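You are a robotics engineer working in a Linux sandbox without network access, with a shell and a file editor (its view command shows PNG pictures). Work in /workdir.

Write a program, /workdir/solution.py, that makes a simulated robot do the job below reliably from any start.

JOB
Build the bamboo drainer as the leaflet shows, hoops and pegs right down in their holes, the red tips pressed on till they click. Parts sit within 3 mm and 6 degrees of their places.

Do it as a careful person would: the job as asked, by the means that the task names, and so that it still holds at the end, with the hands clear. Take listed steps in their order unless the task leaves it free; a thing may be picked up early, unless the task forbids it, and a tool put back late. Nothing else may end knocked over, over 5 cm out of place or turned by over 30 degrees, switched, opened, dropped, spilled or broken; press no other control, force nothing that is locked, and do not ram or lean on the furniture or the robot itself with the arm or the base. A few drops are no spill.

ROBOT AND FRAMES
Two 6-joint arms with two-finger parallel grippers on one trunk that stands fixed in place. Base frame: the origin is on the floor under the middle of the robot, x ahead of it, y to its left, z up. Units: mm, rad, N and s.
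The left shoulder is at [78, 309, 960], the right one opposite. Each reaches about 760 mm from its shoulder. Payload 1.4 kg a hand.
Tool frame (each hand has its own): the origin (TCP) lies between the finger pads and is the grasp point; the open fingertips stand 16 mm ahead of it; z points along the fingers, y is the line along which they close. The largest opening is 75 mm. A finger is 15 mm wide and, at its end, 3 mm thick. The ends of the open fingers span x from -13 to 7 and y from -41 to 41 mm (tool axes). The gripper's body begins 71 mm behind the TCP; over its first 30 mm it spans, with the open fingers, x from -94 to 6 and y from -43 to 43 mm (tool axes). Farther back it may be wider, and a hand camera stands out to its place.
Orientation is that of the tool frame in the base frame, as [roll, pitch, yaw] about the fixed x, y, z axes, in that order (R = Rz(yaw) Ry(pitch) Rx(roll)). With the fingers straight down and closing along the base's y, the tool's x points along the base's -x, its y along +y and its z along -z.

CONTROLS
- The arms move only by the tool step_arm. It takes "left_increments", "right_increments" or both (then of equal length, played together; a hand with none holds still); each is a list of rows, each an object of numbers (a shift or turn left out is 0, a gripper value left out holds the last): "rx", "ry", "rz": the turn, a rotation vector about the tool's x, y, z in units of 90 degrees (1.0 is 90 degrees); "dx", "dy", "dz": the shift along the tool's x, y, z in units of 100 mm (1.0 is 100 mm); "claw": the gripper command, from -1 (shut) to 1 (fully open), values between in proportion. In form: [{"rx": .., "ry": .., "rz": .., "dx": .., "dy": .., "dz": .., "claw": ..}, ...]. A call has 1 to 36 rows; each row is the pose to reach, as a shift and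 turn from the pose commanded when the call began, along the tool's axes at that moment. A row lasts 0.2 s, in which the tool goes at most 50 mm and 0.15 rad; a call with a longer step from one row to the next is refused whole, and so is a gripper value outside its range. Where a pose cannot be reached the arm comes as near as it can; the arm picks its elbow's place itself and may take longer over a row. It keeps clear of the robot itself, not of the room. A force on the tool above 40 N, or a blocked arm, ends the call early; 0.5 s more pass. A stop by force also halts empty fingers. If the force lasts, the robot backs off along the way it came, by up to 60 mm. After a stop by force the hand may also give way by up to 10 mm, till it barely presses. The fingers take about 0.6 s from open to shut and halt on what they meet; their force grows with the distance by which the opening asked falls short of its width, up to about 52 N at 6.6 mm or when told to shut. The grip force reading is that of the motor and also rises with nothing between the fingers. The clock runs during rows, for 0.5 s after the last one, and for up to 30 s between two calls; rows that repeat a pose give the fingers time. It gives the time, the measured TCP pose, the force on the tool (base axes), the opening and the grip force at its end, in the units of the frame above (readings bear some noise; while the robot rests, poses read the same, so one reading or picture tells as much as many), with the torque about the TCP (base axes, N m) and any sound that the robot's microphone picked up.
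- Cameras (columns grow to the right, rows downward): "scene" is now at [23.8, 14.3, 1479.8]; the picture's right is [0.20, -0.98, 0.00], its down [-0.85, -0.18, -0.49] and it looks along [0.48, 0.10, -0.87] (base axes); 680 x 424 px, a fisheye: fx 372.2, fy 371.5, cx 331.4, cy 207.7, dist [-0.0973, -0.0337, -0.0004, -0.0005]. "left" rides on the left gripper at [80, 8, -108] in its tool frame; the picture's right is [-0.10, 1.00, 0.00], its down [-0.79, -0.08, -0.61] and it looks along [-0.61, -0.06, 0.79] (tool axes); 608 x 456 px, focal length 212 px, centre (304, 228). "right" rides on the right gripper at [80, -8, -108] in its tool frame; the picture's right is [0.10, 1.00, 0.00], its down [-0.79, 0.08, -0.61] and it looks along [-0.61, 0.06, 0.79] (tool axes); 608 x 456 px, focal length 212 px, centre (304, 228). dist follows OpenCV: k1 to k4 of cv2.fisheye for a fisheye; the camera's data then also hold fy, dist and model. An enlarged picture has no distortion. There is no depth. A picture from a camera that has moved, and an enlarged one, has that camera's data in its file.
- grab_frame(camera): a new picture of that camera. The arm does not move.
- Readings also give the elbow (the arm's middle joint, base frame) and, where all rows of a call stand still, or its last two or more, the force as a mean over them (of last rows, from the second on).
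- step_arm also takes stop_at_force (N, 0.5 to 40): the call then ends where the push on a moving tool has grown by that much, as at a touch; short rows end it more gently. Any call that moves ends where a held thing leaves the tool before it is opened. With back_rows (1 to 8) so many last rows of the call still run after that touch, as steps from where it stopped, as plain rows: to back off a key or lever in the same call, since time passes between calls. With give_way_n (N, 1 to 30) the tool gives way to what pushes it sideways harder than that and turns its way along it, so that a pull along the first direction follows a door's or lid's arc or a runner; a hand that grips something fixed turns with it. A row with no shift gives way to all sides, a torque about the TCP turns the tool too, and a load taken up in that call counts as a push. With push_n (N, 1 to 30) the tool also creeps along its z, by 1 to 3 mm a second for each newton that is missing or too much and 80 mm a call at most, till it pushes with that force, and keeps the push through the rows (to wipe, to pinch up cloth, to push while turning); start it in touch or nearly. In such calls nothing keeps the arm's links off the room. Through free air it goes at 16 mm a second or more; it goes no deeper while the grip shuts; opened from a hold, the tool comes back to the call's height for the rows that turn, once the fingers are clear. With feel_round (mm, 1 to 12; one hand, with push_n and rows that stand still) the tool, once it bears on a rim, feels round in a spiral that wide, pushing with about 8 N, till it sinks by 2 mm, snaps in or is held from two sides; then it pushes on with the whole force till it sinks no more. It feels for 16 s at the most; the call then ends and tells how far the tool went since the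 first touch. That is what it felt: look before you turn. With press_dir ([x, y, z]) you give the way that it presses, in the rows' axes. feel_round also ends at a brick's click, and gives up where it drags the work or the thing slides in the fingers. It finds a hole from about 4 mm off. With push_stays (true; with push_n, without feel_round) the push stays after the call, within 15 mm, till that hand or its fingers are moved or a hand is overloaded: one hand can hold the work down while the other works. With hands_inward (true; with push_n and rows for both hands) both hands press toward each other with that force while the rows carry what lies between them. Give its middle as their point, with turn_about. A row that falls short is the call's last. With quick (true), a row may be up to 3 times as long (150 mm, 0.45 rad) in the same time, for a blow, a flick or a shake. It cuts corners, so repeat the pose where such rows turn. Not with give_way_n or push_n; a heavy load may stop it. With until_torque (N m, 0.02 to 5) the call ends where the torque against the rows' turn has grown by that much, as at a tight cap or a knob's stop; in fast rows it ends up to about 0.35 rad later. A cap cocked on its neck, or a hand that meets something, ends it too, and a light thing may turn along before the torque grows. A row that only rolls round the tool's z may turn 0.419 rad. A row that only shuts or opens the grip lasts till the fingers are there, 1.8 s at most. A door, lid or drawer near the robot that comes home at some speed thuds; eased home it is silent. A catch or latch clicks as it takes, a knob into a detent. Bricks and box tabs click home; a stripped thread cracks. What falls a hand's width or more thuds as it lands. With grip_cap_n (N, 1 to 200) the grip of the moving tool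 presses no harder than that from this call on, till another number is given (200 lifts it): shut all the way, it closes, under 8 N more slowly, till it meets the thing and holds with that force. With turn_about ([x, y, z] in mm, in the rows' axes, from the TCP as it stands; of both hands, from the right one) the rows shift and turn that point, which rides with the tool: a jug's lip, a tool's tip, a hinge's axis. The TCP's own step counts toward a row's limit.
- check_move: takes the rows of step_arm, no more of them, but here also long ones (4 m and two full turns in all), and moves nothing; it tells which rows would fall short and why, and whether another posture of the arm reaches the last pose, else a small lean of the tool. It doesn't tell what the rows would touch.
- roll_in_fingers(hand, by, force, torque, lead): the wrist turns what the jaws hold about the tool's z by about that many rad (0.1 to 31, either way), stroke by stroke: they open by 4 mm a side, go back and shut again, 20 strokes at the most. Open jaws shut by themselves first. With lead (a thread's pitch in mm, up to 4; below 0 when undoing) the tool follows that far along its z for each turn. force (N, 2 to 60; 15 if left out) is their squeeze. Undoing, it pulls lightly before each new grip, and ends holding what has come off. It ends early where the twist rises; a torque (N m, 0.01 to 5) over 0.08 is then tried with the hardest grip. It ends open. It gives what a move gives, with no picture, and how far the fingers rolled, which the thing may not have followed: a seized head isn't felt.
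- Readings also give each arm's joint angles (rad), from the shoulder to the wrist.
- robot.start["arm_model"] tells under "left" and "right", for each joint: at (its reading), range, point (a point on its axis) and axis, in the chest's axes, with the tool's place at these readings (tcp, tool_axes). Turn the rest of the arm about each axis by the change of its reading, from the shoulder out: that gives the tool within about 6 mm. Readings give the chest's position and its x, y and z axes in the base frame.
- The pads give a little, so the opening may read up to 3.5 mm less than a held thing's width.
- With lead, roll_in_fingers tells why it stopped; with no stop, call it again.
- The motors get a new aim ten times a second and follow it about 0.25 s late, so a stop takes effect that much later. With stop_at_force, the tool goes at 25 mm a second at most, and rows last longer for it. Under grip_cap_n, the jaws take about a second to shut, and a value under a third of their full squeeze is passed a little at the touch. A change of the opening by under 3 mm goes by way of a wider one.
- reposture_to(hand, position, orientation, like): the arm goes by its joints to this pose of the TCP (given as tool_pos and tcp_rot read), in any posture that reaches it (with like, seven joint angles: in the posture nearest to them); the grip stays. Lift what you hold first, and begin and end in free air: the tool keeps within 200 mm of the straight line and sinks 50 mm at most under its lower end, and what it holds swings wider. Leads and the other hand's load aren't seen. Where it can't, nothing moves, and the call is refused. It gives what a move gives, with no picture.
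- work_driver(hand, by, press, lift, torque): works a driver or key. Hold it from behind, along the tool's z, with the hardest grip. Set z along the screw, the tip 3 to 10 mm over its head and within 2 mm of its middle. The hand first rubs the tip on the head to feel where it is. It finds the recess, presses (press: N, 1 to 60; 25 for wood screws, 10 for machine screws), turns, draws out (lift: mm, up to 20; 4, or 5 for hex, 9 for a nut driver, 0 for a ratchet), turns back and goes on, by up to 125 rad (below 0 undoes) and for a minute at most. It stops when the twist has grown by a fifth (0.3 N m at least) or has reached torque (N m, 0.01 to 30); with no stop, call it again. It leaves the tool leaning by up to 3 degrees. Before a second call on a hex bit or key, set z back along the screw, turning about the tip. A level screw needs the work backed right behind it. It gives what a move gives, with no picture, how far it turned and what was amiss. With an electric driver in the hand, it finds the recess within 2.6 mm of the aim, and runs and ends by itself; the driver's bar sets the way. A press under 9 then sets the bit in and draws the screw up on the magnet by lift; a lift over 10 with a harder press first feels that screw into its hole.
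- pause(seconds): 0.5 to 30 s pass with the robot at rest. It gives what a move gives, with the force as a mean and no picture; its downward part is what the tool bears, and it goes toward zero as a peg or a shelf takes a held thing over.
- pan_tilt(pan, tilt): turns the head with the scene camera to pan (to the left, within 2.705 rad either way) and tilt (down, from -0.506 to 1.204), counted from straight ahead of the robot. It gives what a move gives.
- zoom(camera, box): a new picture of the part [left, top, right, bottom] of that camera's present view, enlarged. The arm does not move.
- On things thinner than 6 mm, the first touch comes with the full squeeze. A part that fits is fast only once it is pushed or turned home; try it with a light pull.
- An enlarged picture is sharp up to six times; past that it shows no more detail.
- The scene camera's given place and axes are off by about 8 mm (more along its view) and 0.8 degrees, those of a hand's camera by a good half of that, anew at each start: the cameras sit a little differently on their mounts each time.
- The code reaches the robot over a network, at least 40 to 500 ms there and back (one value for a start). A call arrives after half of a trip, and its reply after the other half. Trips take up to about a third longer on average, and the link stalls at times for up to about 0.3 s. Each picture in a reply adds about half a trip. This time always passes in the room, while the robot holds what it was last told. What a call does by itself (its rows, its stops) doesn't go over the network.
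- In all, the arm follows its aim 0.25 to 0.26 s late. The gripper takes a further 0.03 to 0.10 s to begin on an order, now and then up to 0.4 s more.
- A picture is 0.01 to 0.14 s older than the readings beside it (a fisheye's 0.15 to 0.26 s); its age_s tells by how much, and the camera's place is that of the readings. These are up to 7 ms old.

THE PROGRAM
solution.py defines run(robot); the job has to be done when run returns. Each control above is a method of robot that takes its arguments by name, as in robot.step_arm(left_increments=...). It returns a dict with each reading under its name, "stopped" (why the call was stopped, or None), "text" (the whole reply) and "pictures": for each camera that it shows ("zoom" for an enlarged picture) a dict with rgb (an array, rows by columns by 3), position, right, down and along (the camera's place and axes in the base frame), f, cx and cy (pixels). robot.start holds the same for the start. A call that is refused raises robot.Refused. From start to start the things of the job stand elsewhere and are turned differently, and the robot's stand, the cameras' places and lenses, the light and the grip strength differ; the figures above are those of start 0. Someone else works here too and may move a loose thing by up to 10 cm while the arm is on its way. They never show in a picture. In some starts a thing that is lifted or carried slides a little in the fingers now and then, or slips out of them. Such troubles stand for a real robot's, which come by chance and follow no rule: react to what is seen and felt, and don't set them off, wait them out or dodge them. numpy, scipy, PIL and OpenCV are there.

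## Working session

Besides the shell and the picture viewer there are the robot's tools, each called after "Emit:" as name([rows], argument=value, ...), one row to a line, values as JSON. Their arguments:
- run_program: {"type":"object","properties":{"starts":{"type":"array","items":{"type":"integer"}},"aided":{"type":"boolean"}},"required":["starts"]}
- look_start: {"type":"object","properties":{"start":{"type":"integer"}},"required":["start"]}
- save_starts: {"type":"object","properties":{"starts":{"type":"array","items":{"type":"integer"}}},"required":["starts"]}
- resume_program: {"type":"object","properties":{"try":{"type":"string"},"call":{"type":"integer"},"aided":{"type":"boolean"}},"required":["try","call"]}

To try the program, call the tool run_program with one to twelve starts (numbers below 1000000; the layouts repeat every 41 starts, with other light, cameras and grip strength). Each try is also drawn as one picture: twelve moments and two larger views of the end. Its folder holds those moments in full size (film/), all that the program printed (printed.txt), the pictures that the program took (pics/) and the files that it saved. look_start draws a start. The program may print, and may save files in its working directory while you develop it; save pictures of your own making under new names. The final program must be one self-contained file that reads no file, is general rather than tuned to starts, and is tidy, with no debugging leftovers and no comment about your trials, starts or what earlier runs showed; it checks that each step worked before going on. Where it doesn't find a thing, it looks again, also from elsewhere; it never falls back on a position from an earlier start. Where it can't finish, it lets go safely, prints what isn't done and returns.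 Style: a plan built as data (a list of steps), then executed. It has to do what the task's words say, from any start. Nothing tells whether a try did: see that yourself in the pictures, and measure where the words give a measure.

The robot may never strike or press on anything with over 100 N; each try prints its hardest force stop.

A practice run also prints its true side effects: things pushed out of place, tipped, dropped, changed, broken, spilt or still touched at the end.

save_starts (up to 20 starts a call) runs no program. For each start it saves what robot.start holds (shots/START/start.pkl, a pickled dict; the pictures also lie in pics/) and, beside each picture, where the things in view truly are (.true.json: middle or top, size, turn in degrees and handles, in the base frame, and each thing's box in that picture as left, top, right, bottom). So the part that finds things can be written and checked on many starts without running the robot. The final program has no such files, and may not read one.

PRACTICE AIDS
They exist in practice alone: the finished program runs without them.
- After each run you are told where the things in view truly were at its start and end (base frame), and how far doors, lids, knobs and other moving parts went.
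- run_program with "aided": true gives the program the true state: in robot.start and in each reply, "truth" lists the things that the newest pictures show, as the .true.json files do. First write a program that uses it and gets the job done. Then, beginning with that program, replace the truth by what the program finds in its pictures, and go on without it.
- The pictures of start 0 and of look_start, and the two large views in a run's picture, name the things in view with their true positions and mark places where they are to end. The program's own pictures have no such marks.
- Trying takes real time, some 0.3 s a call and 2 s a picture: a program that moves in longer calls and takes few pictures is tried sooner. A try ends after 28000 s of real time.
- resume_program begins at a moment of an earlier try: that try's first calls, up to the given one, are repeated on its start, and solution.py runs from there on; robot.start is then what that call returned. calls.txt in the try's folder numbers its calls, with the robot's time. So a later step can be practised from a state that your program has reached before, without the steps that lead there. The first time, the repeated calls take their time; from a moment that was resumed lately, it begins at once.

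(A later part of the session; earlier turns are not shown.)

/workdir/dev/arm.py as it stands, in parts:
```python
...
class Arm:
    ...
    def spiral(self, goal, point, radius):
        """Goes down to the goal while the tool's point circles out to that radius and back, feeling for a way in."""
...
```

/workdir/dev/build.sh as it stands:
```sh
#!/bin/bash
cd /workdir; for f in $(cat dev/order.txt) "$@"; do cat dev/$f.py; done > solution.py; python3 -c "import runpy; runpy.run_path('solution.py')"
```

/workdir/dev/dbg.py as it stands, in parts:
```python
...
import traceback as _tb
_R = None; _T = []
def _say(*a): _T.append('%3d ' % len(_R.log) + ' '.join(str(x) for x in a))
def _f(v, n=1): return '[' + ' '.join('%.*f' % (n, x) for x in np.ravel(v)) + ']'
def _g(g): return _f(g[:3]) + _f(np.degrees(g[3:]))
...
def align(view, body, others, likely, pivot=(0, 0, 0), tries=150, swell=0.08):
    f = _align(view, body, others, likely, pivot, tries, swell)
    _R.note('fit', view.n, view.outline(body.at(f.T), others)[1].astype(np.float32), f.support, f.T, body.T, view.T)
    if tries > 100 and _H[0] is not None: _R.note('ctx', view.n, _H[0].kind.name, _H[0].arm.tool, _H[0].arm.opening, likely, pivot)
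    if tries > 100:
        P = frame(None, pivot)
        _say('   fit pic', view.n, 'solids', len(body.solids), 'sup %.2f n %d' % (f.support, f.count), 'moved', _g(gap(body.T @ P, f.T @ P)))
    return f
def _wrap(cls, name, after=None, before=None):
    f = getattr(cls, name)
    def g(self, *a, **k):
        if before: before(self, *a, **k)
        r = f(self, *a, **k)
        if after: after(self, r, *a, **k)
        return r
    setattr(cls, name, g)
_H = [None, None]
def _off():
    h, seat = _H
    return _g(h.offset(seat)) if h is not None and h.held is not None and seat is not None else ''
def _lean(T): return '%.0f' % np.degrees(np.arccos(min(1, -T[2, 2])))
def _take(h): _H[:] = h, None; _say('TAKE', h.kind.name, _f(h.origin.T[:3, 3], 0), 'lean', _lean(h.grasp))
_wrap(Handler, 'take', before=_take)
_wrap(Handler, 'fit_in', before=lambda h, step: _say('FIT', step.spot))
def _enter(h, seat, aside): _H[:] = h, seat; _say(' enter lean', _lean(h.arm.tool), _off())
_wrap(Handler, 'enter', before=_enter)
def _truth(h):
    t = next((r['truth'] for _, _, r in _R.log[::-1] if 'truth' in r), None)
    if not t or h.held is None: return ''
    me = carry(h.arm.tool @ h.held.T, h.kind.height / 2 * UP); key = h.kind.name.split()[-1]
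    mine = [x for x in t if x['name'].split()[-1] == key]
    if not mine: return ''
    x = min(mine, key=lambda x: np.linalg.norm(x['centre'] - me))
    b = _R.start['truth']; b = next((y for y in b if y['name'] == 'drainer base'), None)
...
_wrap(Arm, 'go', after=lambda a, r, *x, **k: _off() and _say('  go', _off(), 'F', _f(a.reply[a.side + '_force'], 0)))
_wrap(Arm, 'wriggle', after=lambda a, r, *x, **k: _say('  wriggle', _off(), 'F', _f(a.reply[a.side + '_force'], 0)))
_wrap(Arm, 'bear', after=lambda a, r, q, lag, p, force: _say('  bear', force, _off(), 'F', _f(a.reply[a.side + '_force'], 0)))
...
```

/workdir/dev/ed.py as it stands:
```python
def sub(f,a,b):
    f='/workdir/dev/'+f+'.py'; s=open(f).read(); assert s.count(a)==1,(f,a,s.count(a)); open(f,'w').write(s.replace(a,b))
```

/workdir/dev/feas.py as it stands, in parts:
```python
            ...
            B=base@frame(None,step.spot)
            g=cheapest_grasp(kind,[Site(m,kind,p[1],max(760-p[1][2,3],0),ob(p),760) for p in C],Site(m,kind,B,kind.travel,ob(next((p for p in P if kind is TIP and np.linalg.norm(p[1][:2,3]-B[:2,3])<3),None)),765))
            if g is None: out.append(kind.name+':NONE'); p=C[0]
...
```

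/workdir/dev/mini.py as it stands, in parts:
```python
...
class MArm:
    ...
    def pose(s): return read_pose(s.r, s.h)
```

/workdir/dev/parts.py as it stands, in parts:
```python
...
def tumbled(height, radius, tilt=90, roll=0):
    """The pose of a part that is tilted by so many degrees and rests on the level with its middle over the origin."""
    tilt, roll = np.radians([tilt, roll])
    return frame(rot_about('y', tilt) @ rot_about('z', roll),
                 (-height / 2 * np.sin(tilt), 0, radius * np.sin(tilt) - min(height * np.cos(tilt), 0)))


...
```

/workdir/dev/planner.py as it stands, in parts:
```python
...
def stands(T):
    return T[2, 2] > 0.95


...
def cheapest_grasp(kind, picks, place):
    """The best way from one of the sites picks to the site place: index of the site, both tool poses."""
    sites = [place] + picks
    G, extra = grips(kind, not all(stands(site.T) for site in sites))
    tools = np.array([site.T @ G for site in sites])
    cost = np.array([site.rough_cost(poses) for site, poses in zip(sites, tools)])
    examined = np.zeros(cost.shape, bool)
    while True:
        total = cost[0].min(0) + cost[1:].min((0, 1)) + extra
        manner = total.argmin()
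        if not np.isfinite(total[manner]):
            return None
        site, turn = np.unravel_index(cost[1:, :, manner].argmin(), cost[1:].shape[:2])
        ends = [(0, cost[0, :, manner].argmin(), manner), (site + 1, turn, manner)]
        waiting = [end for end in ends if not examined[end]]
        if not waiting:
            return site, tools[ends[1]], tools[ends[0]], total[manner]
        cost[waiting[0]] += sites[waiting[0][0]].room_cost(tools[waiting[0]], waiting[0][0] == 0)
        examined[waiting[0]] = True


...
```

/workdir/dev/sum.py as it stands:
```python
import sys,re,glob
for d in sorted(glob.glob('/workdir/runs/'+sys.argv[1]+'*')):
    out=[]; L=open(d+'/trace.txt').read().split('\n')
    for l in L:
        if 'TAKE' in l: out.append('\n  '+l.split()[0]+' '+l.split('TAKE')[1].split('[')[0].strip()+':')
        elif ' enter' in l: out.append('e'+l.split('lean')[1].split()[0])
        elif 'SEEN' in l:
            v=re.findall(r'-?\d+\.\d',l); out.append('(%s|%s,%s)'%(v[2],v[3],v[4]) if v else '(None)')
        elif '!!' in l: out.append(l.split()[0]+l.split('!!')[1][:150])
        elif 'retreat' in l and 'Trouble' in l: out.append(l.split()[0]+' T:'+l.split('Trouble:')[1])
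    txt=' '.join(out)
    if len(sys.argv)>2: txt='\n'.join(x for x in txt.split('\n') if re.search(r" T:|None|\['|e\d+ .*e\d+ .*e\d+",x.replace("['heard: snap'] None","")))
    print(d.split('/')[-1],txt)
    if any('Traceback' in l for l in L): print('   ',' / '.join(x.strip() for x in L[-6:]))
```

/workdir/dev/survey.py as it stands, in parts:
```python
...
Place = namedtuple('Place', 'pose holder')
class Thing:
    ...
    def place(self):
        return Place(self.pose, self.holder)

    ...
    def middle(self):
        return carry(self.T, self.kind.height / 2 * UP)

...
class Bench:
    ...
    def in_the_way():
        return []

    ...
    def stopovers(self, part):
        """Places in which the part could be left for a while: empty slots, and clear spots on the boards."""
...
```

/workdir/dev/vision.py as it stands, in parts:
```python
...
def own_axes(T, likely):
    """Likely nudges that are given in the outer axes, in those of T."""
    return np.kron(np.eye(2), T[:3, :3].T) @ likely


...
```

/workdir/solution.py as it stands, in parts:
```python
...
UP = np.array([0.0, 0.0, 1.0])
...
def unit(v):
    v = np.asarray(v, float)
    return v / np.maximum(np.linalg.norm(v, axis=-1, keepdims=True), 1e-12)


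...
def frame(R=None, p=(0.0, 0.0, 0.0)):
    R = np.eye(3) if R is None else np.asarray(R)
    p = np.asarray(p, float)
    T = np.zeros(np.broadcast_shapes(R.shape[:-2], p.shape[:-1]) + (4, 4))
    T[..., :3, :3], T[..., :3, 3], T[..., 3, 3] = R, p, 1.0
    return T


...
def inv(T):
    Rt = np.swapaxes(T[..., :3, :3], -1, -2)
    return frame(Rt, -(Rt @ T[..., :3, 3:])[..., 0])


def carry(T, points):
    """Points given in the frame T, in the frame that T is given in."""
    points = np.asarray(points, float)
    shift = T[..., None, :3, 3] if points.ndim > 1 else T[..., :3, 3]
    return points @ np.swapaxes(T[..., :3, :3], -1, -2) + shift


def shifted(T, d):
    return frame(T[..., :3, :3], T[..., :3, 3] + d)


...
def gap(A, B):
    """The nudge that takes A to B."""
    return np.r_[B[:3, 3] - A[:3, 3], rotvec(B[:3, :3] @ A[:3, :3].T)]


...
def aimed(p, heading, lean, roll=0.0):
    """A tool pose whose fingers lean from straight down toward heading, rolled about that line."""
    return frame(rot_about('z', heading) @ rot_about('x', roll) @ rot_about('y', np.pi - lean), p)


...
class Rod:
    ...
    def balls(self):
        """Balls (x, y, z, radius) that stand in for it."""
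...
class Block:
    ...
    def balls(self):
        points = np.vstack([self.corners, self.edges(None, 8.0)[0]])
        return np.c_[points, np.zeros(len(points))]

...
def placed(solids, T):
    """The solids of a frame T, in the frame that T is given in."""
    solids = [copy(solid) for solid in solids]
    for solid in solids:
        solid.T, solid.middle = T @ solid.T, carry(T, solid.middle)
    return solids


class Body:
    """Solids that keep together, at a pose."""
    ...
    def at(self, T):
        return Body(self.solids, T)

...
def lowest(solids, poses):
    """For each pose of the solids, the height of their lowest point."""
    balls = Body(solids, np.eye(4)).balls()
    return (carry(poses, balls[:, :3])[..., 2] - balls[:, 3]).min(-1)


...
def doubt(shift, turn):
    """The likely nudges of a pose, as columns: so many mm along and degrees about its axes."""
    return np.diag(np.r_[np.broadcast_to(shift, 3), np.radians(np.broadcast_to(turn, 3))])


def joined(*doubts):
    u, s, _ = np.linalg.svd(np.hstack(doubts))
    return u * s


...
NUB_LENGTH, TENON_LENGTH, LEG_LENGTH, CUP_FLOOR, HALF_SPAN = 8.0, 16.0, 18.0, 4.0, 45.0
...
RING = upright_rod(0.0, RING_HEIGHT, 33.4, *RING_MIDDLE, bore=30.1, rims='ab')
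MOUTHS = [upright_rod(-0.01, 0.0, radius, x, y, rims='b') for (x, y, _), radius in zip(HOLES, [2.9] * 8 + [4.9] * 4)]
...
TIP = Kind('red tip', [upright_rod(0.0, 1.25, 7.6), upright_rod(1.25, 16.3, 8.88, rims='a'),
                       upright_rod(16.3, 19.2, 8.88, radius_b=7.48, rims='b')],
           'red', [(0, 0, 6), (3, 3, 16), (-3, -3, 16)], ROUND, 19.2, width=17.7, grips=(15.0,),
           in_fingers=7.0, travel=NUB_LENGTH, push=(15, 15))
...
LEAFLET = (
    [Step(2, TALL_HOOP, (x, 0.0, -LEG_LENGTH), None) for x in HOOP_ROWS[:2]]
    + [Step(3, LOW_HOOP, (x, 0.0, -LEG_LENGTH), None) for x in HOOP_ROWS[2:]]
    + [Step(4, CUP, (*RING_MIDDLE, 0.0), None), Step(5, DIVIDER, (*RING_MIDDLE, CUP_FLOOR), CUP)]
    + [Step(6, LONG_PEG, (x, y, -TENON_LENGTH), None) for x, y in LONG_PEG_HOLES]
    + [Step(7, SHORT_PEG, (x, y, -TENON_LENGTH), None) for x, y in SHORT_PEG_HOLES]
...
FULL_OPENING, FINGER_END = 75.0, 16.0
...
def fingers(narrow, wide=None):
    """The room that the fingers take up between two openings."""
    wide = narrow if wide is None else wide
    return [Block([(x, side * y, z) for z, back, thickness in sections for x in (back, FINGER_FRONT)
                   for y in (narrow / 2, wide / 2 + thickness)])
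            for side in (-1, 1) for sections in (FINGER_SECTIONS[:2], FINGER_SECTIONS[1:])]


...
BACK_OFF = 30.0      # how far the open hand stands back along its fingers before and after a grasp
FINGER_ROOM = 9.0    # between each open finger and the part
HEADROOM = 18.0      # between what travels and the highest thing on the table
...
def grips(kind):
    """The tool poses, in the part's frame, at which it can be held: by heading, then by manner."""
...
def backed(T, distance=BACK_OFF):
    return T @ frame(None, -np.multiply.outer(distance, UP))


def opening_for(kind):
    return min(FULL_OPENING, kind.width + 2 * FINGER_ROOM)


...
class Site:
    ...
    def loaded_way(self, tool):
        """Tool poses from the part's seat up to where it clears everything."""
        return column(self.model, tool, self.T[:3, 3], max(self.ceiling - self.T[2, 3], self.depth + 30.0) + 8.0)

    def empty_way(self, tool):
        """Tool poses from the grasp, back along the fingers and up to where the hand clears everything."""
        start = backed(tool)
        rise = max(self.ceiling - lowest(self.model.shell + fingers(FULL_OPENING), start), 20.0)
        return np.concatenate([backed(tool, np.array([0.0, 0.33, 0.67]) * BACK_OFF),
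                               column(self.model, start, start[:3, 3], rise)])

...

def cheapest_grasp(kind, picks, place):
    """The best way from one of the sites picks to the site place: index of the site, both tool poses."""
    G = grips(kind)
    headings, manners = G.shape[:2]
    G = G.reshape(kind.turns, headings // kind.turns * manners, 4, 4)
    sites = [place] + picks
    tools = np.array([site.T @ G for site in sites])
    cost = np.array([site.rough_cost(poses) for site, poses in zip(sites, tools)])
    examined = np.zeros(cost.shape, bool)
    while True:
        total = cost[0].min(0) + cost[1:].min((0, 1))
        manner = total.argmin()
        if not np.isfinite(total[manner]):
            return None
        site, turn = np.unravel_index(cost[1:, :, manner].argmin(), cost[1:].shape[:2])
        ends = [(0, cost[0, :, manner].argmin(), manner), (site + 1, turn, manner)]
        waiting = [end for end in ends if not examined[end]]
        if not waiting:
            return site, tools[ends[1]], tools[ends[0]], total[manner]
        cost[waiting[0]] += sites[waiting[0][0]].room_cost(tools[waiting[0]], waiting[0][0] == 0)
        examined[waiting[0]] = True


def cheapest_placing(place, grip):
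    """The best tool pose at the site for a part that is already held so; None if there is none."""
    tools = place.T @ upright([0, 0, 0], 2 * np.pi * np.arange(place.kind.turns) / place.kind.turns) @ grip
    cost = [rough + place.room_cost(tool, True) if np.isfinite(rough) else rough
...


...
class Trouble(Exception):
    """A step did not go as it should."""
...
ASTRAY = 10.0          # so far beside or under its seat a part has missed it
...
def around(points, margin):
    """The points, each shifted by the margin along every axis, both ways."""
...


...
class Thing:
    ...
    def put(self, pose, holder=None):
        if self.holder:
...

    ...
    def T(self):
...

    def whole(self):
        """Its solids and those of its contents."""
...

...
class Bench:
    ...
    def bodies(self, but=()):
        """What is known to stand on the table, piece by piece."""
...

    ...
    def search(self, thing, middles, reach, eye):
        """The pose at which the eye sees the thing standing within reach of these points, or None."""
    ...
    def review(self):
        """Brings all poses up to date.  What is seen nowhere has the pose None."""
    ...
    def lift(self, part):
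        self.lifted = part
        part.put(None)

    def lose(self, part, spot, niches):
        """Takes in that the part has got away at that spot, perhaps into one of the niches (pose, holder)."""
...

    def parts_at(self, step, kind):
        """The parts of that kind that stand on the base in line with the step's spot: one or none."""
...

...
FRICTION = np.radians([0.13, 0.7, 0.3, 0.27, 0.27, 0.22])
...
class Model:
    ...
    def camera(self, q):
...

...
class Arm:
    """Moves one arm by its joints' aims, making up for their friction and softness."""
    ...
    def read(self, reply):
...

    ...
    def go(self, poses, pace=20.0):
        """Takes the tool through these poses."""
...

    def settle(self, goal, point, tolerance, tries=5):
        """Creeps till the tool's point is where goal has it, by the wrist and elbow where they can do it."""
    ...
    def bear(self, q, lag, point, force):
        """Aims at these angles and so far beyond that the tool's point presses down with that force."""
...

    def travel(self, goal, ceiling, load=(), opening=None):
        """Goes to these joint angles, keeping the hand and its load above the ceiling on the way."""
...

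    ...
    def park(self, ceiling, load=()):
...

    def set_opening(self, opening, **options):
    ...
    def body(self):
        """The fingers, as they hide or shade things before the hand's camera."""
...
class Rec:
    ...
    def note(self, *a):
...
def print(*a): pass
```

```bash
cd /workdir/dev; cat > skills.py <<'E'


# ---------------------------------------------------------------- handling a part

HOVER, FIRST_DIP = 7.0, 7.0    # how far over its mouth a part is aimed, and how far it is first let down into it
GIVE = 1.0                     # how much lower than it is a part reads when it rests on something
LAST_STRETCH = 7.0             # only this near its seat is a part pushed hard
ASIDES = (0, 0, 1.5, -1.5, 0, 1.5j, -1.5j, 3.0, -3.0, 0)    # along the line of sight and across it
SLIDES = (0.0, 5.0, 10.0, 15.0, 20.0, 25.0)                 # how far a part may have slid down in the fingers
LEAST_SUPPORT = 0.5
SEATED, DROPPED_IN = 1.5, 4.0  # how high a part may look and count as right down: if pressed in, if loose


class Track:
    """The pose of some solids as the hand's camera makes it out, and the nudges that are still likely."""

    def __init__(self, solids, T, spread, pivot, swell=0.08):
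        self.solids, self.T, self.spread, self.pivot, self.swell = solids, T, spread, pivot, swell

    def fit(self, view, others, drift, carrier=np.eye(4)):
        likely = joined(self.spread, own_axes(self.T, drift))
        return align(view, Body(self.solids, carrier @ self.T), others, likely, self.pivot, swell=self.swell)

    def accept(self, fit, carrier=np.eye(4)):
        self.T, self.spread = inv(carrier) @ fit.T, fit.spread


class Handler:
    """Takes one part with one arm, at the tool's pose grasp, and brings it to another place."""

    def __init__(self, arm, bench, part, grasp):
        self.arm, self.bench, self.part, self.kind = arm, bench, part, part.kind
        self.origin, self.grasp, self.held = part.place, grasp, None
        self.niches = [part.place] if part.holder else []
        arm.sounds = []

    # -- looking

    def watch(self, thing, spot):
        """Begins to follow a thing with the hand's camera; spot is the point that matters."""
        likely = doubt((4, 4, 2), (0.5, 0.5, 1.5) if stands(thing.T) else 3.0)
        self.track = Track(thing.whole(), thing.T, own_axes(thing.T, likely), carry(inv(thing.T), spot))
        self.thing, self.included, self.anchor = thing, [thing] + thing.contents, thing.T
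        self.looked_from, self.bias = self.arm.tool, np.zeros(3)

    def narrow_to(self, place):
        """Goes on with just what the part goes into: another part, or else the base's ring and empty holes."""
        host = next(iter(self.thing.parts_at(place.pose)), None)
        if host:
            spot = carry(inv(host.T) @ self.anchor, self.track.pivot)
            self.track = Track(host.kind.solids, self.as_seen(host.T), doubt((1.5, 1.5, 1.0), (0.7, 0.7, 0.1)), spot)
            self.thing, self.anchor = host, host.T
        else:
            feet = np.vstack([[0, 0, 0]] + [carry(part.pose, part.kind.feet) for part in self.thing.contents])
            self.track.solids = [RING] + [mouth for mouth in MOUTHS
                                          if np.linalg.norm((feet - mouth.middle)[:, :2], axis=1).min() > 5]
        self.included = [self.thing]

    def as_seen(self, T):
        """A pose of the bench, where the hand's camera has it."""
        return self.track.T @ inv(self.anchor) @ T

    def surroundings(self, but=()):
        return [body.at(self.as_seen(body.T)) for body in self.bench.bodies(but)] + self.arm.in_the_way()

    def carried(self):
        return [Body(self.kind.solids, self.arm.tool @ self.held.T)] if self.held else []

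    def look(self, reach, needed=True):
        """Takes a picture of the held part and so far round the spot, and brings both up to date."""
        points = [carry(self.track.T, around([self.track.pivot], reach))]
        view = self.arm.view(np.vstack(points + [body.balls()[:, :3] for body in self.carried()]), 10.0)
        if self.held:
            self.look_at_held(view)
        moved = np.linalg.norm(gap(self.looked_from, self.arm.tool) * [1, 1, 1, 200, 200, 200])
        drift = doubt(0.6 + min(0.02 * moved, 1.5), 0.1 + min(0.002 * moved, 0.3))
        fit = self.track.fit(view, self.surroundings(self.included) + self.carried(), drift)
        if fit.support >= LEAST_SUPPORT:
            self.track.accept(fit)
            self.looked_from = self.arm.tool
        elif needed or fit.count >= 60:
            raise Trouble(f'the hand does not see the {self.thing.kind.name} where it was')
        return view

    def look_at_held(self, view=None):
        """Brings the held part's pose up to date.  That it has slid is believed of a close picture only."""
        points = self.carried()[0].balls()[:, :3]
        close = view or self.arm.view(np.vstack([points, points - SLIDES[-2] * UP]), 12.0)
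        tool, others = self.arm.tool, self.surroundings()
        fit = self.held.fit(close, others, doubt((0.2, 0.1, 0.2), (0.1, 0.2, 0.1)), tool)
        if fit.count < 12:
            return
        slid = [self.held.fit(close, others, doubt((3, 0.5, 3), (1.5, 6, 2)), shifted(tool, -slide * UP))
                for slide in SLIDES]
        merits = [other.support - 0.003 * slide for other, slide in zip(slid, SLIDES)]
        if max(merits) > fit.support + 0.06 or fit.support < LEAST_SUPPORT:
            if view:
                return self.look_at_held()
            fit = slid[np.argmax(merits)]
        if fit.support < LEAST_SUPPORT:
            raise Trouble(f'the hand does not see the {self.kind.name} between its fingers')
        self.held.accept(fit, tool)

    def seen_in_place(self, view, seat):
        """The part's pose on the bench, taking it that its lower end is in line with its seat; or None."""
        fit = align(view, Body(self.kind.solids, self.as_seen(seat)), self.surroundings([self.part]),
                    doubt((0.3, 0.3, 3.0), (1.5, 1.5, 2.0)), self.kind.travel / 2 * UP, swell=0.3)
        return self.anchor @ inv(self.track.T) @ fit.T if fit.support >= LEAST_SUPPORT and fit.count >= 20 else None

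    # -- taking

    def grips_it(self):
        return -4.0 < self.arm.opening - self.kind.width < 2.0

    def approach(self, site):
        """Brings the open hand to the part, looking at it on the way."""
        arm, kind, part, tool = self.arm, self.kind, self.part, self.grasp
        way, reach = site.empty_way(tool), kind.height / 2 + (50 if part.holder else 15)
        arm.travel(arm.reach(way[-1]), site.ceiling - 5, opening=opening_for(kind))
        self.watch(part.holder or part, part.middle)
        self.look(reach, needed=False)
        rise = way[-1, 2, 3] - way[3, 2, 3]
        for height in (rise / 2, 0.0) if rise > 60 else (0.0,):
            way = site.empty_way(self.as_seen(tool))[:2:-1]
            arm.go(way[(way[:, 2, 3] > way[-1, 2, 3] + height - 1) & (way[:, 2, 3] < arm.tool[2, 3] + 6)])
            self.look(reach)

    def take(self):
        arm, kind, part, tool = self.arm, self.kind, self.part, self.grasp
        site, grip_point = self.bench.site(arm, part, part.place), kind.in_fingers * UP
        try:
            self.approach(site)
        except Trouble:
            found = None if part.holder else self.bench.search(part, [part.middle[:2]], 130.0, arm)
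            if found is not None:
                part.put(found)
            raise
        arm.settle(backed(self.as_seen(tool)), grip_point, np.array([2.0, 2.0, 2.5, 0.03, 0.03, 0.03]))
        arm.go(site.empty_way(self.as_seen(tool))[2::-1], 10.0)
        lies_low = part.middle[2] < site.floor + 8.0
        arm.settle(shifted(self.as_seen(tool), -2.0 * lies_low * UP), grip_point,
                   np.array([1.2, 1.2, 1.5, 0.02, 0.02, 0.02]), 3 if lies_low else 5)
        arm.set_opening(0.0, grip_cap_n=kind.squeeze)
        if not self.grips_it():
            raise Trouble(f'the fingers closed to {arm.opening:.0f} mm on the {kind.name}')
        held, meant = inv(arm.tool) @ self.as_seen(part.T), inv(tool) @ part.T
        pivot = carry(inv(meant), grip_point)
        self.held = Track(kind.solids, shifted(meant, (carry(held, pivot) - grip_point) * [1, 0, 1]),
                          own_axes(meant, doubt((1.5, 0.8, 1.5), (1.0, 1.5, 1.0))), pivot, swell=0.3)
        self.way_out = site.loaded_way(self.as_seen(tool))
        self.bench.lift(part)
        arm.go(self.way_out[1:4], 6.0)
        arm.go(self.way_out[3:])
        self.look_at_held()

    # -- delivering

    def deliver(self, place):
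        arm, board = self.arm, place.holder or self.bench.base
        site = self.bench.site(arm, self.part, place)
        tool = cheapest_placing(site, inv(self.held.T))
        if tool is None:
            raise Trouble(f'the {self.kind.name} cannot be brought to its place as it is held')
        seat, way = tool @ self.held.T, site.loaded_way(tool)
        arm.travel(arm.reach(way[-1]), site.ceiling - 5, self.load())
        self.watch(board, seat[:3, 3] + site.depth * UP)
        if place.holder:
            self.fit_in(site, seat, Place(inv(board.T) @ seat, board))
        else:
            self.set_down(way)
            self.release(Place(seat, None))

    def set_down(self, way):
        """Goes down this way, which leads up, till the part rests."""
        self.arm.go(way[:0:-1])
        self.arm.settle(shifted(way[0], -2.0 * UP), self.held.T[:3, 3], np.array([2, 2, 1.5, 0.03, 0.03, 0.03]), 3)

    def fit_in(self, site, seat, place):
        arm, kind = self.arm, self.kind
        self.look(90.0, needed=False)
        for height in kind.travel + np.array([45.0, 18.0]):
            way = site.loaded_way(self.goal(seat, 0.0))[::-1]
            rise, now = (way @ self.held.T)[:, 2, 3] - self.as_seen(seat)[2, 3], self.offset(seat)[2]
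            if now > height + 12:
                arm.go(way[(rise > height - 6) & (rise < now + 6)])
                self.look(70.0)
        if place.holder is self.bench.base:
            self.narrow_to(place)
        self.niches.append(place)
        arm.sounds = []
        for aside in ASIDES:
            correction = self.enter(seat, aside)
            if any(self.press(seat, least) and self.is_home(seat) for least in sorted(set(kind.push))):
                return self.let_go(seat, place)
            self.bias = self.bias + correction
            rise = np.linspace(0, kind.travel + HOVER + 3 - self.offset(seat)[2], 6)[1:]
            arm.go(shifted(arm.tool, np.outer(rise, UP)), 6.0)
        raise Trouble(f'the {kind.name} does not go into its place')

    def load(self):
        return placed(self.kind.solids, self.held.T) if self.held else []

    def goal(self, seat, height):
        """The tool's pose at which the held part is so far over its seat."""
        return shifted(self.as_seen(seat), self.bias + height * UP) @ inv(self.held.T)

    def offset(self, seat):
        """The nudge from the seat to the held part."""
        return gap(shifted(self.as_seen(seat), self.bias), self.arm.tool @ self.held.T)

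    def enter(self, seat, aside):
        """Aims the part's lower end at the mouth of its place, or so far aside, and feels for the way in.

        Pictures leave some doubt along the line of sight.  If the part stays on the edge, its height there
        settles that: gives the shift of the aim that follows from it."""
        arm, kind, foot = self.arm, self.kind, self.held.T[:3, 3]
        tolerance = np.array([0.8, 0.8, 2.0, 0.015, 0.015, 0.01 if len(kind.feet) > 1 else 0.04])
        for _ in range(4):
            arm.settle(self.goal(seat, kind.travel + HOVER), foot, tolerance)
            self.look(30.0, needed=False)
            if (np.abs(self.offset(seat) / tolerance)[[0, 1, 3, 4, 5]] < 2.5).all():
                break
        sight = unit(seat[:3, 3] + kind.travel * UP - arm.model.camera(arm.q)[:3, 3])
        aside = aside * (unit(sight[:2]) @ [1, 1j])
        seat = shifted(seat, [aside.real, aside.imag, 0.0])
        arm.settle(self.goal(seat, kind.travel + 3.0), foot, tolerance, 4)
        arm.spiral(self.goal(seat, kind.travel - FIRST_DIP), foot, kind.feel)
        height = self.offset(seat)[2] - kind.travel + GIVE
        return sight * sight[2] / (sight[2] ** 2 + 0.15) * height * (-4.5 < height < 15.0)

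    def clicked(self):
        at_seat = self.kind is TIP and self.niches
        return bool(at_seat) and any('snap' in sound or 'click' in sound for sound in self.arm.sounds)

    def press(self, seat, least):
        """Lets the part down, pushing harder where it sticks, and eases off again; whether it got down."""
        arm, foot, most = self.arm, self.held.T[:3, 3], self.kind.push[1]
        lag, force, left = arm.aim - arm.q, 0.0, self.offset(seat)[2]
        stretch = NUB_LENGTH + 1.0 if self.kind is TIP else LAST_STRETCH
        for _ in range(40):
            if self.clicked() or left < -ASTRAY or np.linalg.norm(self.offset(seat)[:2]) > ASTRAY:
                break
            try:
                arm.bear(arm.reach(self.goal(seat, left - max(3.0, left / 3))), lag, foot, force)
            except Trouble:
                if not self.grips_it():
                    raise
                break
            before, left = left, self.offset(seat)[2]
            lag = lag + 0.4 * (arm.reach(self.goal(seat, left)) - arm.q)
            if before - left < 1.0:
                if force >= (least if left < 1.0 else most if left < stretch else 3.0):
                    break
                force += 3.0
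        arm.bear(arm.reach(self.goal(seat, self.offset(seat)[2])), arm.sag + arm.heading * FRICTION / 2, foot, 0.0)
        return self.clicked() if self.kind is TIP else left < stretch

    def is_down(self, found, seat, allowance=0.0):
        return found[2, 3] < seat[2, 3] + (SEATED if self.kind.push[0] else DROPPED_IN) + allowance

    def is_home(self, seat):
        self.arm.settle(self.goal(seat, self.offset(seat)[2] - 1.0), self.kind.in_fingers * UP,
                        np.array([1.0, 1.0, 3.0, 0.03, 0.03, 0.03]), 3)
        if self.kind is TIP:
            return True
        found = self.seen_in_place(self.look(30.0, needed=False), seat)
        return self.is_down(shifted(seat, self.offset(seat)[:3]) if found is None else found, seat)

    def let_go(self, seat, place):
        """Leaves the part in its seat and makes sure that it stays there; of a tip, its click has told that."""
        arm, part, board = self.arm, self.part, place.holder
        self.release(place)
        if part.is_fitted:
            return
        self.track.pivot = carry(inv(self.anchor), part.middle)
        found = self.seen_in_place(self.look(self.kind.height / 2 + 15, needed=False), seat)
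        if found is None or not self.is_down(found, seat, 1.0):
            arm.rise(part.middle[2] + self.kind.height / 2 + 2 * HEADROOM)
            self.watch(board, part.middle)
            found = self.seen_in_place(self.look(90.0, needed=False), seat)
        part.is_fitted = found is None or self.is_down(found, seat, 1.0)
        if found is None:
            self.bench.lose(part, part.middle, self.niches)
            raise Trouble(f'the hand does not see the {self.kind.name} in its place')
        if not part.is_fitted:
            part.put(inv(board.T) @ found, board)
            raise Trouble(f'the {self.kind.name} has not stayed right down')

    # -- leaving off

    def release(self, place):
        self.arm.set_opening(opening_for(self.kind))
        self.held = self.bench.lifted = None
        self.part.put(*place)
        self.part.is_fitted = self.clicked()
        self.arm.go(backed(self.arm.tool, np.linspace(10.0, BACK_OFF, 3)), 10.0)

    def retreat(self):
        """Takes the hand up and out of the scene camera's way, with the part if it still has it."""
        arm = self.arm
        if self.held and self.clicked():
            self.release(self.niches[-1])
        if self.held and not self.grips_it():
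            self.held = None
            self.bench.lose(self.part, arm.tool[:3, 3], self.niches)
        if not self.held and arm.opening < self.kind.width + FINGER_ROOM:
            arm.set_opening(opening_for(self.kind))
            if lowest(fingers(arm.opening), arm.tool) < self.bench.ceiling() - HEADROOM:
                arm.go(backed(arm.tool, [BACK_OFF]), 10.0)
        arm.park(self.bench.ceiling(), self.load())

    def put_back(self):
        """Returns the part to where it was taken: by sight, or failing that, the way it came."""
        try:
            self.deliver(self.origin)
        except Trouble:
            self.retreat()
        if self.held:
            self.arm.travel(self.arm.reach(self.way_out[-1]), self.bench.ceiling(), self.load())
            self.set_down(self.way_out)
            self.release(Place(None, None))
            self.bench.lose(self.part, self.way_out[0, :3, 3], self.niches)

    def leave_off(self):
        self.retreat()
        if self.held:
            self.put_back()
            self.retreat()
E
cat > job.py <<'E'


# ---------------------------------------------------------------- the job

TRIES = 8
LOOKOUTS = ((300, 150), (440, 150), (440, 400), (300, 400))    # ahead of the chest and out to the arm's side


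def make_plan(base, arms):
    """The leaflet's steps in its order; within one, the place farthest from the arm comes first."""
    def far_first(step):
        root = arms[step.number > 5].model.root
        return step.number, -np.linalg.norm((carry(base, step.spot) - root)[:2])

    return sorted(LEAFLET, key=far_first)


def insist(action, *arguments):
    """Does something, anew as long as it goes wrong; the last trouble is passed on."""
    for _ in range(TRIES - 1):
        try:
            return action(*arguments)
        except Trouble as trouble:
            print(f'Once more: {trouble}.')
    return action(*arguments)


def look_around(bench, arms, thing):
    """Looks from above, with the hands' cameras, for a thing that the scene camera does not show."""
    ceiling = bench.ceiling()
    for arm in arms:
        for ahead, aside in LOOKOUTS:
            if thing.pose is None:
                spot = bench.chest[:2] + (ahead, aside * np.sign(arm.rest[0]))
                outward = unit(spot - arm.model.root[:2])
                arm.travel(arm.reach(aimed([*spot, ceiling + 40.0], np.arctan2(*outward[::-1]), 0.2)), ceiling)
                thing.put(bench.search(thing, [spot + 110.0 * outward], 170.0, arm))
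        arm.park(ceiling)


def handler_for(bench, arms, parts, place):
    """A handler for the handiest of the parts, by the nearest arm that can bring it to the place; or None."""
    for arm in sorted(arms, key=lambda arm: abs(arm.model.root[1] - parts[0].middle[1])):
        found = cheapest_grasp([bench.site(arm, part, part.place) for part in parts], bench.site(arm, parts[0], place))
        if found:
            return Handler(arm, bench, parts[found[0]], found[1])
    return None


def choose(bench, arms, kind, goal):
    """A handler for a part of that kind, and where it is to go: to the goal, or to a stopover on its way there.
    First comes a part that is in its place but not yet home, then one that has tumbled."""
    candidates = goal.holder.parts_at(goal.pose, kind) or [
        part for part in bench.parts if part.kind is kind and part.holder is not bench.base]
    if all((part.holder or part).pose is None for part in candidates):
        look_around(bench, arms, candidates[0].holder or candidates[0])
    parts = [part for part in candidates if (part.holder or part).pose is not None]
    if not parts:
        raise Trouble(f'the {kind.name} is nowhere to be seen')
    for group in [part for part in parts if not stands(part.T)], [part for part in parts if stands(part.T)]:
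        handler = group and handler_for(bench, arms, group, goal)
        if handler:
            return handler, goal
    for part in parts:
        for stopover in bench.stopovers(part):
            if any(cheapest_grasp([bench.site(arm, part, stopover)], bench.site(arm, part, goal)) for arm in arms):
                handler = handler_for(bench, arms, [part], stopover)
                if handler:
                    return handler, stopover
    raise Trouble(f'neither hand can bring the {kind.name} to its place')


def move(bench, handler, place):
    """Takes the part to the place.  However that goes, the hand ends empty and out of the way."""
    try:
        handler.take()
        handler.deliver(place)
    except Trouble as trouble:
        insist(handler.retreat)
        if not handler.held:
            raise
        print(f'Once more: {trouble}.')
        bench.review()
        handler.deliver(place)
    finally:
        insist(handler.leave_off)


def carry_out(bench, arms, step):
    """Gets a part home in the step's place."""
    goal = Place(frame(None, step.spot), bench.base)

    def is_done():
        return any(part.is_fitted for part in bench.base.parts_at(goal.pose, step.kind))

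    if not is_done():
        bench.review()
    if not is_done():
        move(bench, *choose(bench, arms, step.kind, goal))
    if not is_done():
        raise Trouble(f'the {step.kind.name} has been set down to be taken in another way')


def run(robot):
    to_do = list(LEAFLET)
    try:
        arms = [Arm(robot, side) for side in ('left', 'right')]
        for arm in arms:
            insist(arm.park, lowest(fingers(FULL_OPENING), arm.tool) - HEADROOM)
        bench = insist(Bench, robot)
        insist(bench.review)
        for arm in arms:
            insist(calibrate, arm, bench)
        for step in make_plan(bench.base.T, arms):
            insist(carry_out, bench, arms, step)
            to_do.remove(step)
        print('The drainer is built.')
    except (Trouble, robot.Refused) as trouble:
        print(f'Stopped: {trouble}.')
    for step in to_do:
        print(f'Not done: step {step.number}, a {step.kind.name}.')
E
python3 - <<'E'
from ed import sub
sub('planner', '''def cheapest_grasp(kind, picks, place):
    """The best way from one of the sites picks to the site place: index of the site, both tool poses."""''','''def cheapest_grasp(picks, place):
    """The best way from one of the sites picks to the site place: index of the site, both tool poses, cost."""''')
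sub('planner', "G, extra = grips(kind, not", "G, extra = grips(place.kind, not")
sub('survey', """        self.lifted = part
        part.put(None)""", """        self.lifted, part.is_fitted = part, False
        part.put(None)""")
s=open('dbg.py').read()
s=s.replace("_f(h.origin.T[:3, 3], 0), 'lean', _lean(h.grasp))","_f(h.part.middle, 0), 'lean', _lean(h.grasp), h.arm.side, '' if stands(h.part.T) else 'TUMBLED ' + _f(h.part.T[:3, 2]))")
s=s.replace("_wrap(Handler, 'fit_in', before=lambda h, step: _say('FIT', step.spot))","_wrap(Handler, 'deliver', before=lambda h, p: (_H.__setitem__(1, None), _say('FIT', _f(p.pose[:3, 3]), p.holder and p.holder.kind.name, _f(p.pose[:3, 2]))))")
s=s.replace("_wrap(Handler, 'enter', before=_enter)","_wrap(Handler, 'enter', before=_enter, after=lambda h, r, *a: _say('  corr', _f(r), 'bias', _f(h.bias)))")
s=s.replace("_wrap(Arm, 'wriggle'","_wrap(Arm, 'spiral'")
s=s.replace("    if tries > 100 and _H[0] is not None:","    if _Q[0]: return f\n    if tries > 100 and _H[0] is not None:").replace("_R = None; _T = []","_R = None; _T = []; _Q = [0]")
s=s.replace("    _R.note('fit', view.n","    if not _Q[0]: _R.note('fit', view.n")
s=s.replace("_H = [None, None]\n","""_H = [None, None]
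_fit0 = Track.fit
def _fit(t, view, others, drift, carrier=np.eye(4)):
    _Q[0] = _H[0] is not None and t is _H[0].held and drift[0, 0] > 1
    try: return _fit0(t, view, others, drift, carrier)
    finally: _Q[0] = 0
Track.fit = _fit
def _acc(t, fit, carrier=np.eye(4)):
    g = gap(carrier @ t.T @ frame(None, t.pivot), fit.T @ frame(None, t.pivot))
    if _H[0] is not None and t is _H[0].held and np.linalg.norm(g[:3]) > 2.5: _say('  SLID', _g(g), 'sup %.2f' % fit.support)
_wrap(Track, 'accept', before=_acc)
_wrap(Bench, 'search', after=lambda b, r, t, m, reach, eye: _R and len(_R.log) > 75 and _say(' SEARCH', t.kind.name, reach, type(eye).__name__, r is not None and _f(carry(r, t.kind.height / 2 * UP), 0) + _f(r[:3, 2])))
def _slack(a, *x, **k):
    over = np.abs(a.strain - a.sag) > SLACK
    if over.any(): _say('  slack', np.flatnonzero(over), _f((a.strain - a.sag) / FRICTION))
_wrap(Arm, 'follow', before=_slack)
""")
open('dbg.py','w').write(s)
s=open('sum.py').read()
s=s.replace("        elif '!!' in l:","        elif 'SLID' in l or 'SEARCH' in l or 'PUT BACK' in l: out.append(' '.join(l.split()))\n        elif '!!' in l:").replace('r" T:|None|','r" T:|SLID|SEARCH|None|')
open('sum.py','w').write(s)
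s=open('feas.py').read()
s=s.replace("cheapest_grasp(kind,","cheapest_grasp(")
open('feas.py','w').write(s)
E
cd ..; bash dev/build.sh rec dbg; python3 -m pyflakes solution.py 2>/dev/null | head; (python3 dev/feas.py 0 1 2 3 4 5 6 7 8 9 & python3 dev/feas.py 10 11 12 13 14 15 16 17 18 19; wait) | sort -n; python3 dev/fake.py 1 18
```

```text
0 53/3.1 44/4.2 38/2.2 32/1.8 30/1.0 40/2.9 25/0.5 25/0.5 30/1.2 25/0.8 30/1.1 25/0.5 10/0.1 10/-0.1 1s
1 21/0.5 20/1.1 20/0.2 22/1.4 30/1.1 35/2.5 35/1.4 25/0.5 35/1.5 missing 35/1.6 35/1.3 25/0.4 missing 1s
2 32/0.9 28/1.2 22/0.5 18/0.5 0/-0.2 15/1.2 10/-0.1 10/0.1 5/0.0 10/0.0 5/0.0 0/-0.1 10/-0.1 5/-0.2 4s
3 18/0.4 16/0.8 21/0.5 22/1.4 35/1.1 40/2.7 25/0.6 10/0.2 0/-0.1 0/-0.2 30/0.8 20/0.4 5/0.0 0/-0.0 2s
4 29/0.7 25/1.0 22/0.5 18/0.5 5/0.1 15/1.3 30/0.9 25/0.6 45/2.2 25/2.2 40/1.8 35/1.1 30/0.7 10/0.3 5s
5 7/-0.2 7/0.2 11/0.3 11/0.8 30/0.8 40/2.7 30/1.2 25/0.5 10/0.3 10/-0.2 35/1.2 30/1.0 5/0.1 0/-0.0 2s
6 16/0.0 16/0.5 22/0.4 16/0.4 10/0.4 30/1.7 30/0.7 25/0.4 20/0.3 0/0.1 30/0.8 25/0.5 20/0.2 0/-0.0 2s
7 16/0.0 16/0.5 16/0.2 22/1.4 40/1.4 45/3.7 30/1.2 25/0.6 5/0.4 10/0.0 35/1.1 30/0.7 5/-0.1 0/-0.0 2s
8 21/0.3 18/0.6 22/0.6 11/0.4 0/-0.2 15/1.2 0/0.1 10/-0.0 5/-0.1 0/-0.0 10/0.0 5/0.2 5/-0.2 5/-0.2 4s
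9 7/-0.2 7/0.2 11/0.2 14/1.1 40/1.5 45/4.3 25/0.4 5/0.0 5/0.2 0/-0.0 25/0.5 5/0.1 5/0.0 0/-0.2 2s
10 10/-0.1 11/0.3 10/0.2 18/1.0 30/0.7 missing 35/1.5 30/1.0 20/0.3 0/-0.1 40/1.7 30/0.9 10/0.7 5/-0.1 2s
11 7/-0.2 7/0.2 11/0.1 14/1.0 40/1.5 45/3.9 40/2.3 35/1.0 30/1.0 5/0.2 45/1.9 35/1.3 30/0.7 10/0.0 2s
12 59/5.1 50/7.1 46/3.1 40/2.7 10/0.2 30/1.8 25/0.4 25/0.4 35/1.7 30/1.2 35/1.6 30/0.9 10/0.3 15/0.0 1s
13 30/0.8 20/1.1 21/0.5 11/0.5 0/-0.3 15/1.2 10/-0.2 10/0.1 20/0.6 15/0.3 20/0.3 5/0.3 10/-0.1 5/-0.2 4s
14 59/3.8 50/5.4 46/2.7 38/2.4 40/1.8 35/2.2 30/0.9 30/0.8 45/5.4 40/2.3 45/2.7 40/1.6 30/0.9 missing 2s
15 53/2.9 44/3.7 35/2.1 32/1.7 20/0.3 30/1.8 10/0.3 25/0.4 5/0.2 15/0.2 10/0.4 5/-0.0 10/-0.1 10/-0.2 2s
16 5/-0.2 7/0.2 10/0.1 18/1.0 25/0.4 35/2.1 25/0.4 20/0.2 5/0.0 10/-0.0 25/0.6 10/0.2 0/-0.2 0/-0.2 3s
17 21/0.3 18/0.6 22/1.3 31/3.1 55/3.0 60/9.9 10/0.4 20/0.4 5/0.0 10/0.1 20/0.5 20/0.1 0/-0.2 5/0.0 3s
18 28/0.9 28/1.3 31/1.8 36/4.7 55/3.1 60/9.9 25/0.8 missing 10/0.2 0/-0.2 30/0.7 25/0.6 10/0.1 5/-0.2 2s
19 33/1.0 25/1.3 25/0.8 18/0.6 20/0.3 30/1.7 25/0.5 25/0.4 35/1.4 25/0.9 35/1.4 30/0.8 25/0.4 15/0.1 2s
0.90 0.86 0.86 0.56 0.49 0.88 0.45 0.51 0.37 0.86 0.42 0.37 0.93 0.82 0.61 0.49 0.35 0.94 0.94 0.98 0.97 0.94 0.94 0.98 0.47 0.94 0.94 0.47 0.56 0.94 0.47 0.56 0.57 | 12 24s 0.90 0.90 0.89 0.93 0.81 0.97 0.98 0.94 0.94 | 16 0s
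   1 hoop:2.5 hoop:2.2 hoop:1.9 hoop:2.5 peg:0.8 peg:1.8 peg:70.2 peg:1.0 cup:1.8 divider:1.4 tip:0.7 tip:1.1 tip:0.4 tip:43.6
0.91 0.83 0.83 0.43 0.46 0.90 0.46 0.47 0.50 0.92 0.92 0.31 0.63 0.81 0.81 0.51 0.47 0.98 0.98 0.97 0.94 0.98 0.97 0.94 0.98 0.98 0.97 0.55 0.48 0.97 0.55 0.48 0.48 | 11 21s 0.91 0.86 0.91 0.91 0.82 0.98 0.98 0.98 0.97 | 15 0s
   18 hoop:1.9 hoop:1.2 hoop:0.6 hoop:1.0 peg:70.1 peg:1.5 peg:0.8 peg:1.1 cup:1.6 divider:1.4 tip:1.2 tip:1.9 tip:1.7 tip:1.7
```

```bash
cd /workdir; ls; ls dev; wc -l dev/*.py | tail -30
```

```text
dev
old
pics
runs
shots
solution.py
start0
arm.py
build.sh
bundle.py
bundle2.py
bundle3.py
cal1.py
cal10.py
cal2.py
cal3.py
cal4.py
cal5.py
cal6.py
cal7.py
cal8.py
cal9.py
calib.py
core.py
dbg.py
depth1.py
depth2.py
dry.py
ed.py
err.py
exp_cal.py
exp_close.py
exp_feel.py
exp_grip.py
exp_micro.py
exp_rep.py
exp_spiral.py
exp_survey.py
fake.py
feas.py
fing.py
geo1.py
geo2.py
geo3.py
geo4.py
geo5.py
geo6.py
geo7.py
gripgrid.py
hand.py
head.py
job.py
kin0.py
lib.py
logs.py
micro.py
micro2.py
mini.py
mont.py
obs1.pkl
order.txt
ov.py
parts.py
planner.py
play.py
plot.py
rad.py
rec.py
skills.py
slide1.py
slide2.py
slide3.py
solids.py
stiff.py
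stiff2.py
sum.py
survey.py
sv.py
t1.py
t2.py
t5.py
t6.py
tiles.py
tr.sh
tries.py
v1.py
v2.py
v3.py
v4.py
vision.py
    19 dev/mont.py
    12 dev/ov.py
   112 dev/parts.py
   139 dev/planner.py
    32 dev/play.py
     9 dev/plot.py
    22 dev/rad.py
    30 dev/rec.py
   328 dev/skills.py
    20 dev/slide1.py
    11 dev/slide2.py
    16 dev/slide3.py
   192 dev/solids.py
    28 dev/stiff.py
    17 dev/stiff2.py
    15 dev/sum.py
   327 dev/survey.py
    14 dev/sv.py
     8 dev/t1.py
     4 dev/t2.py
    16 dev/t5.py
    12 dev/t6.py
     7 dev/tiles.py
     9 dev/tries.py
    11 dev/v1.py
    16 dev/v2.py
    15 dev/v3.py
    14 dev/v4.py
   165 dev/vision.py
  3243 total
```

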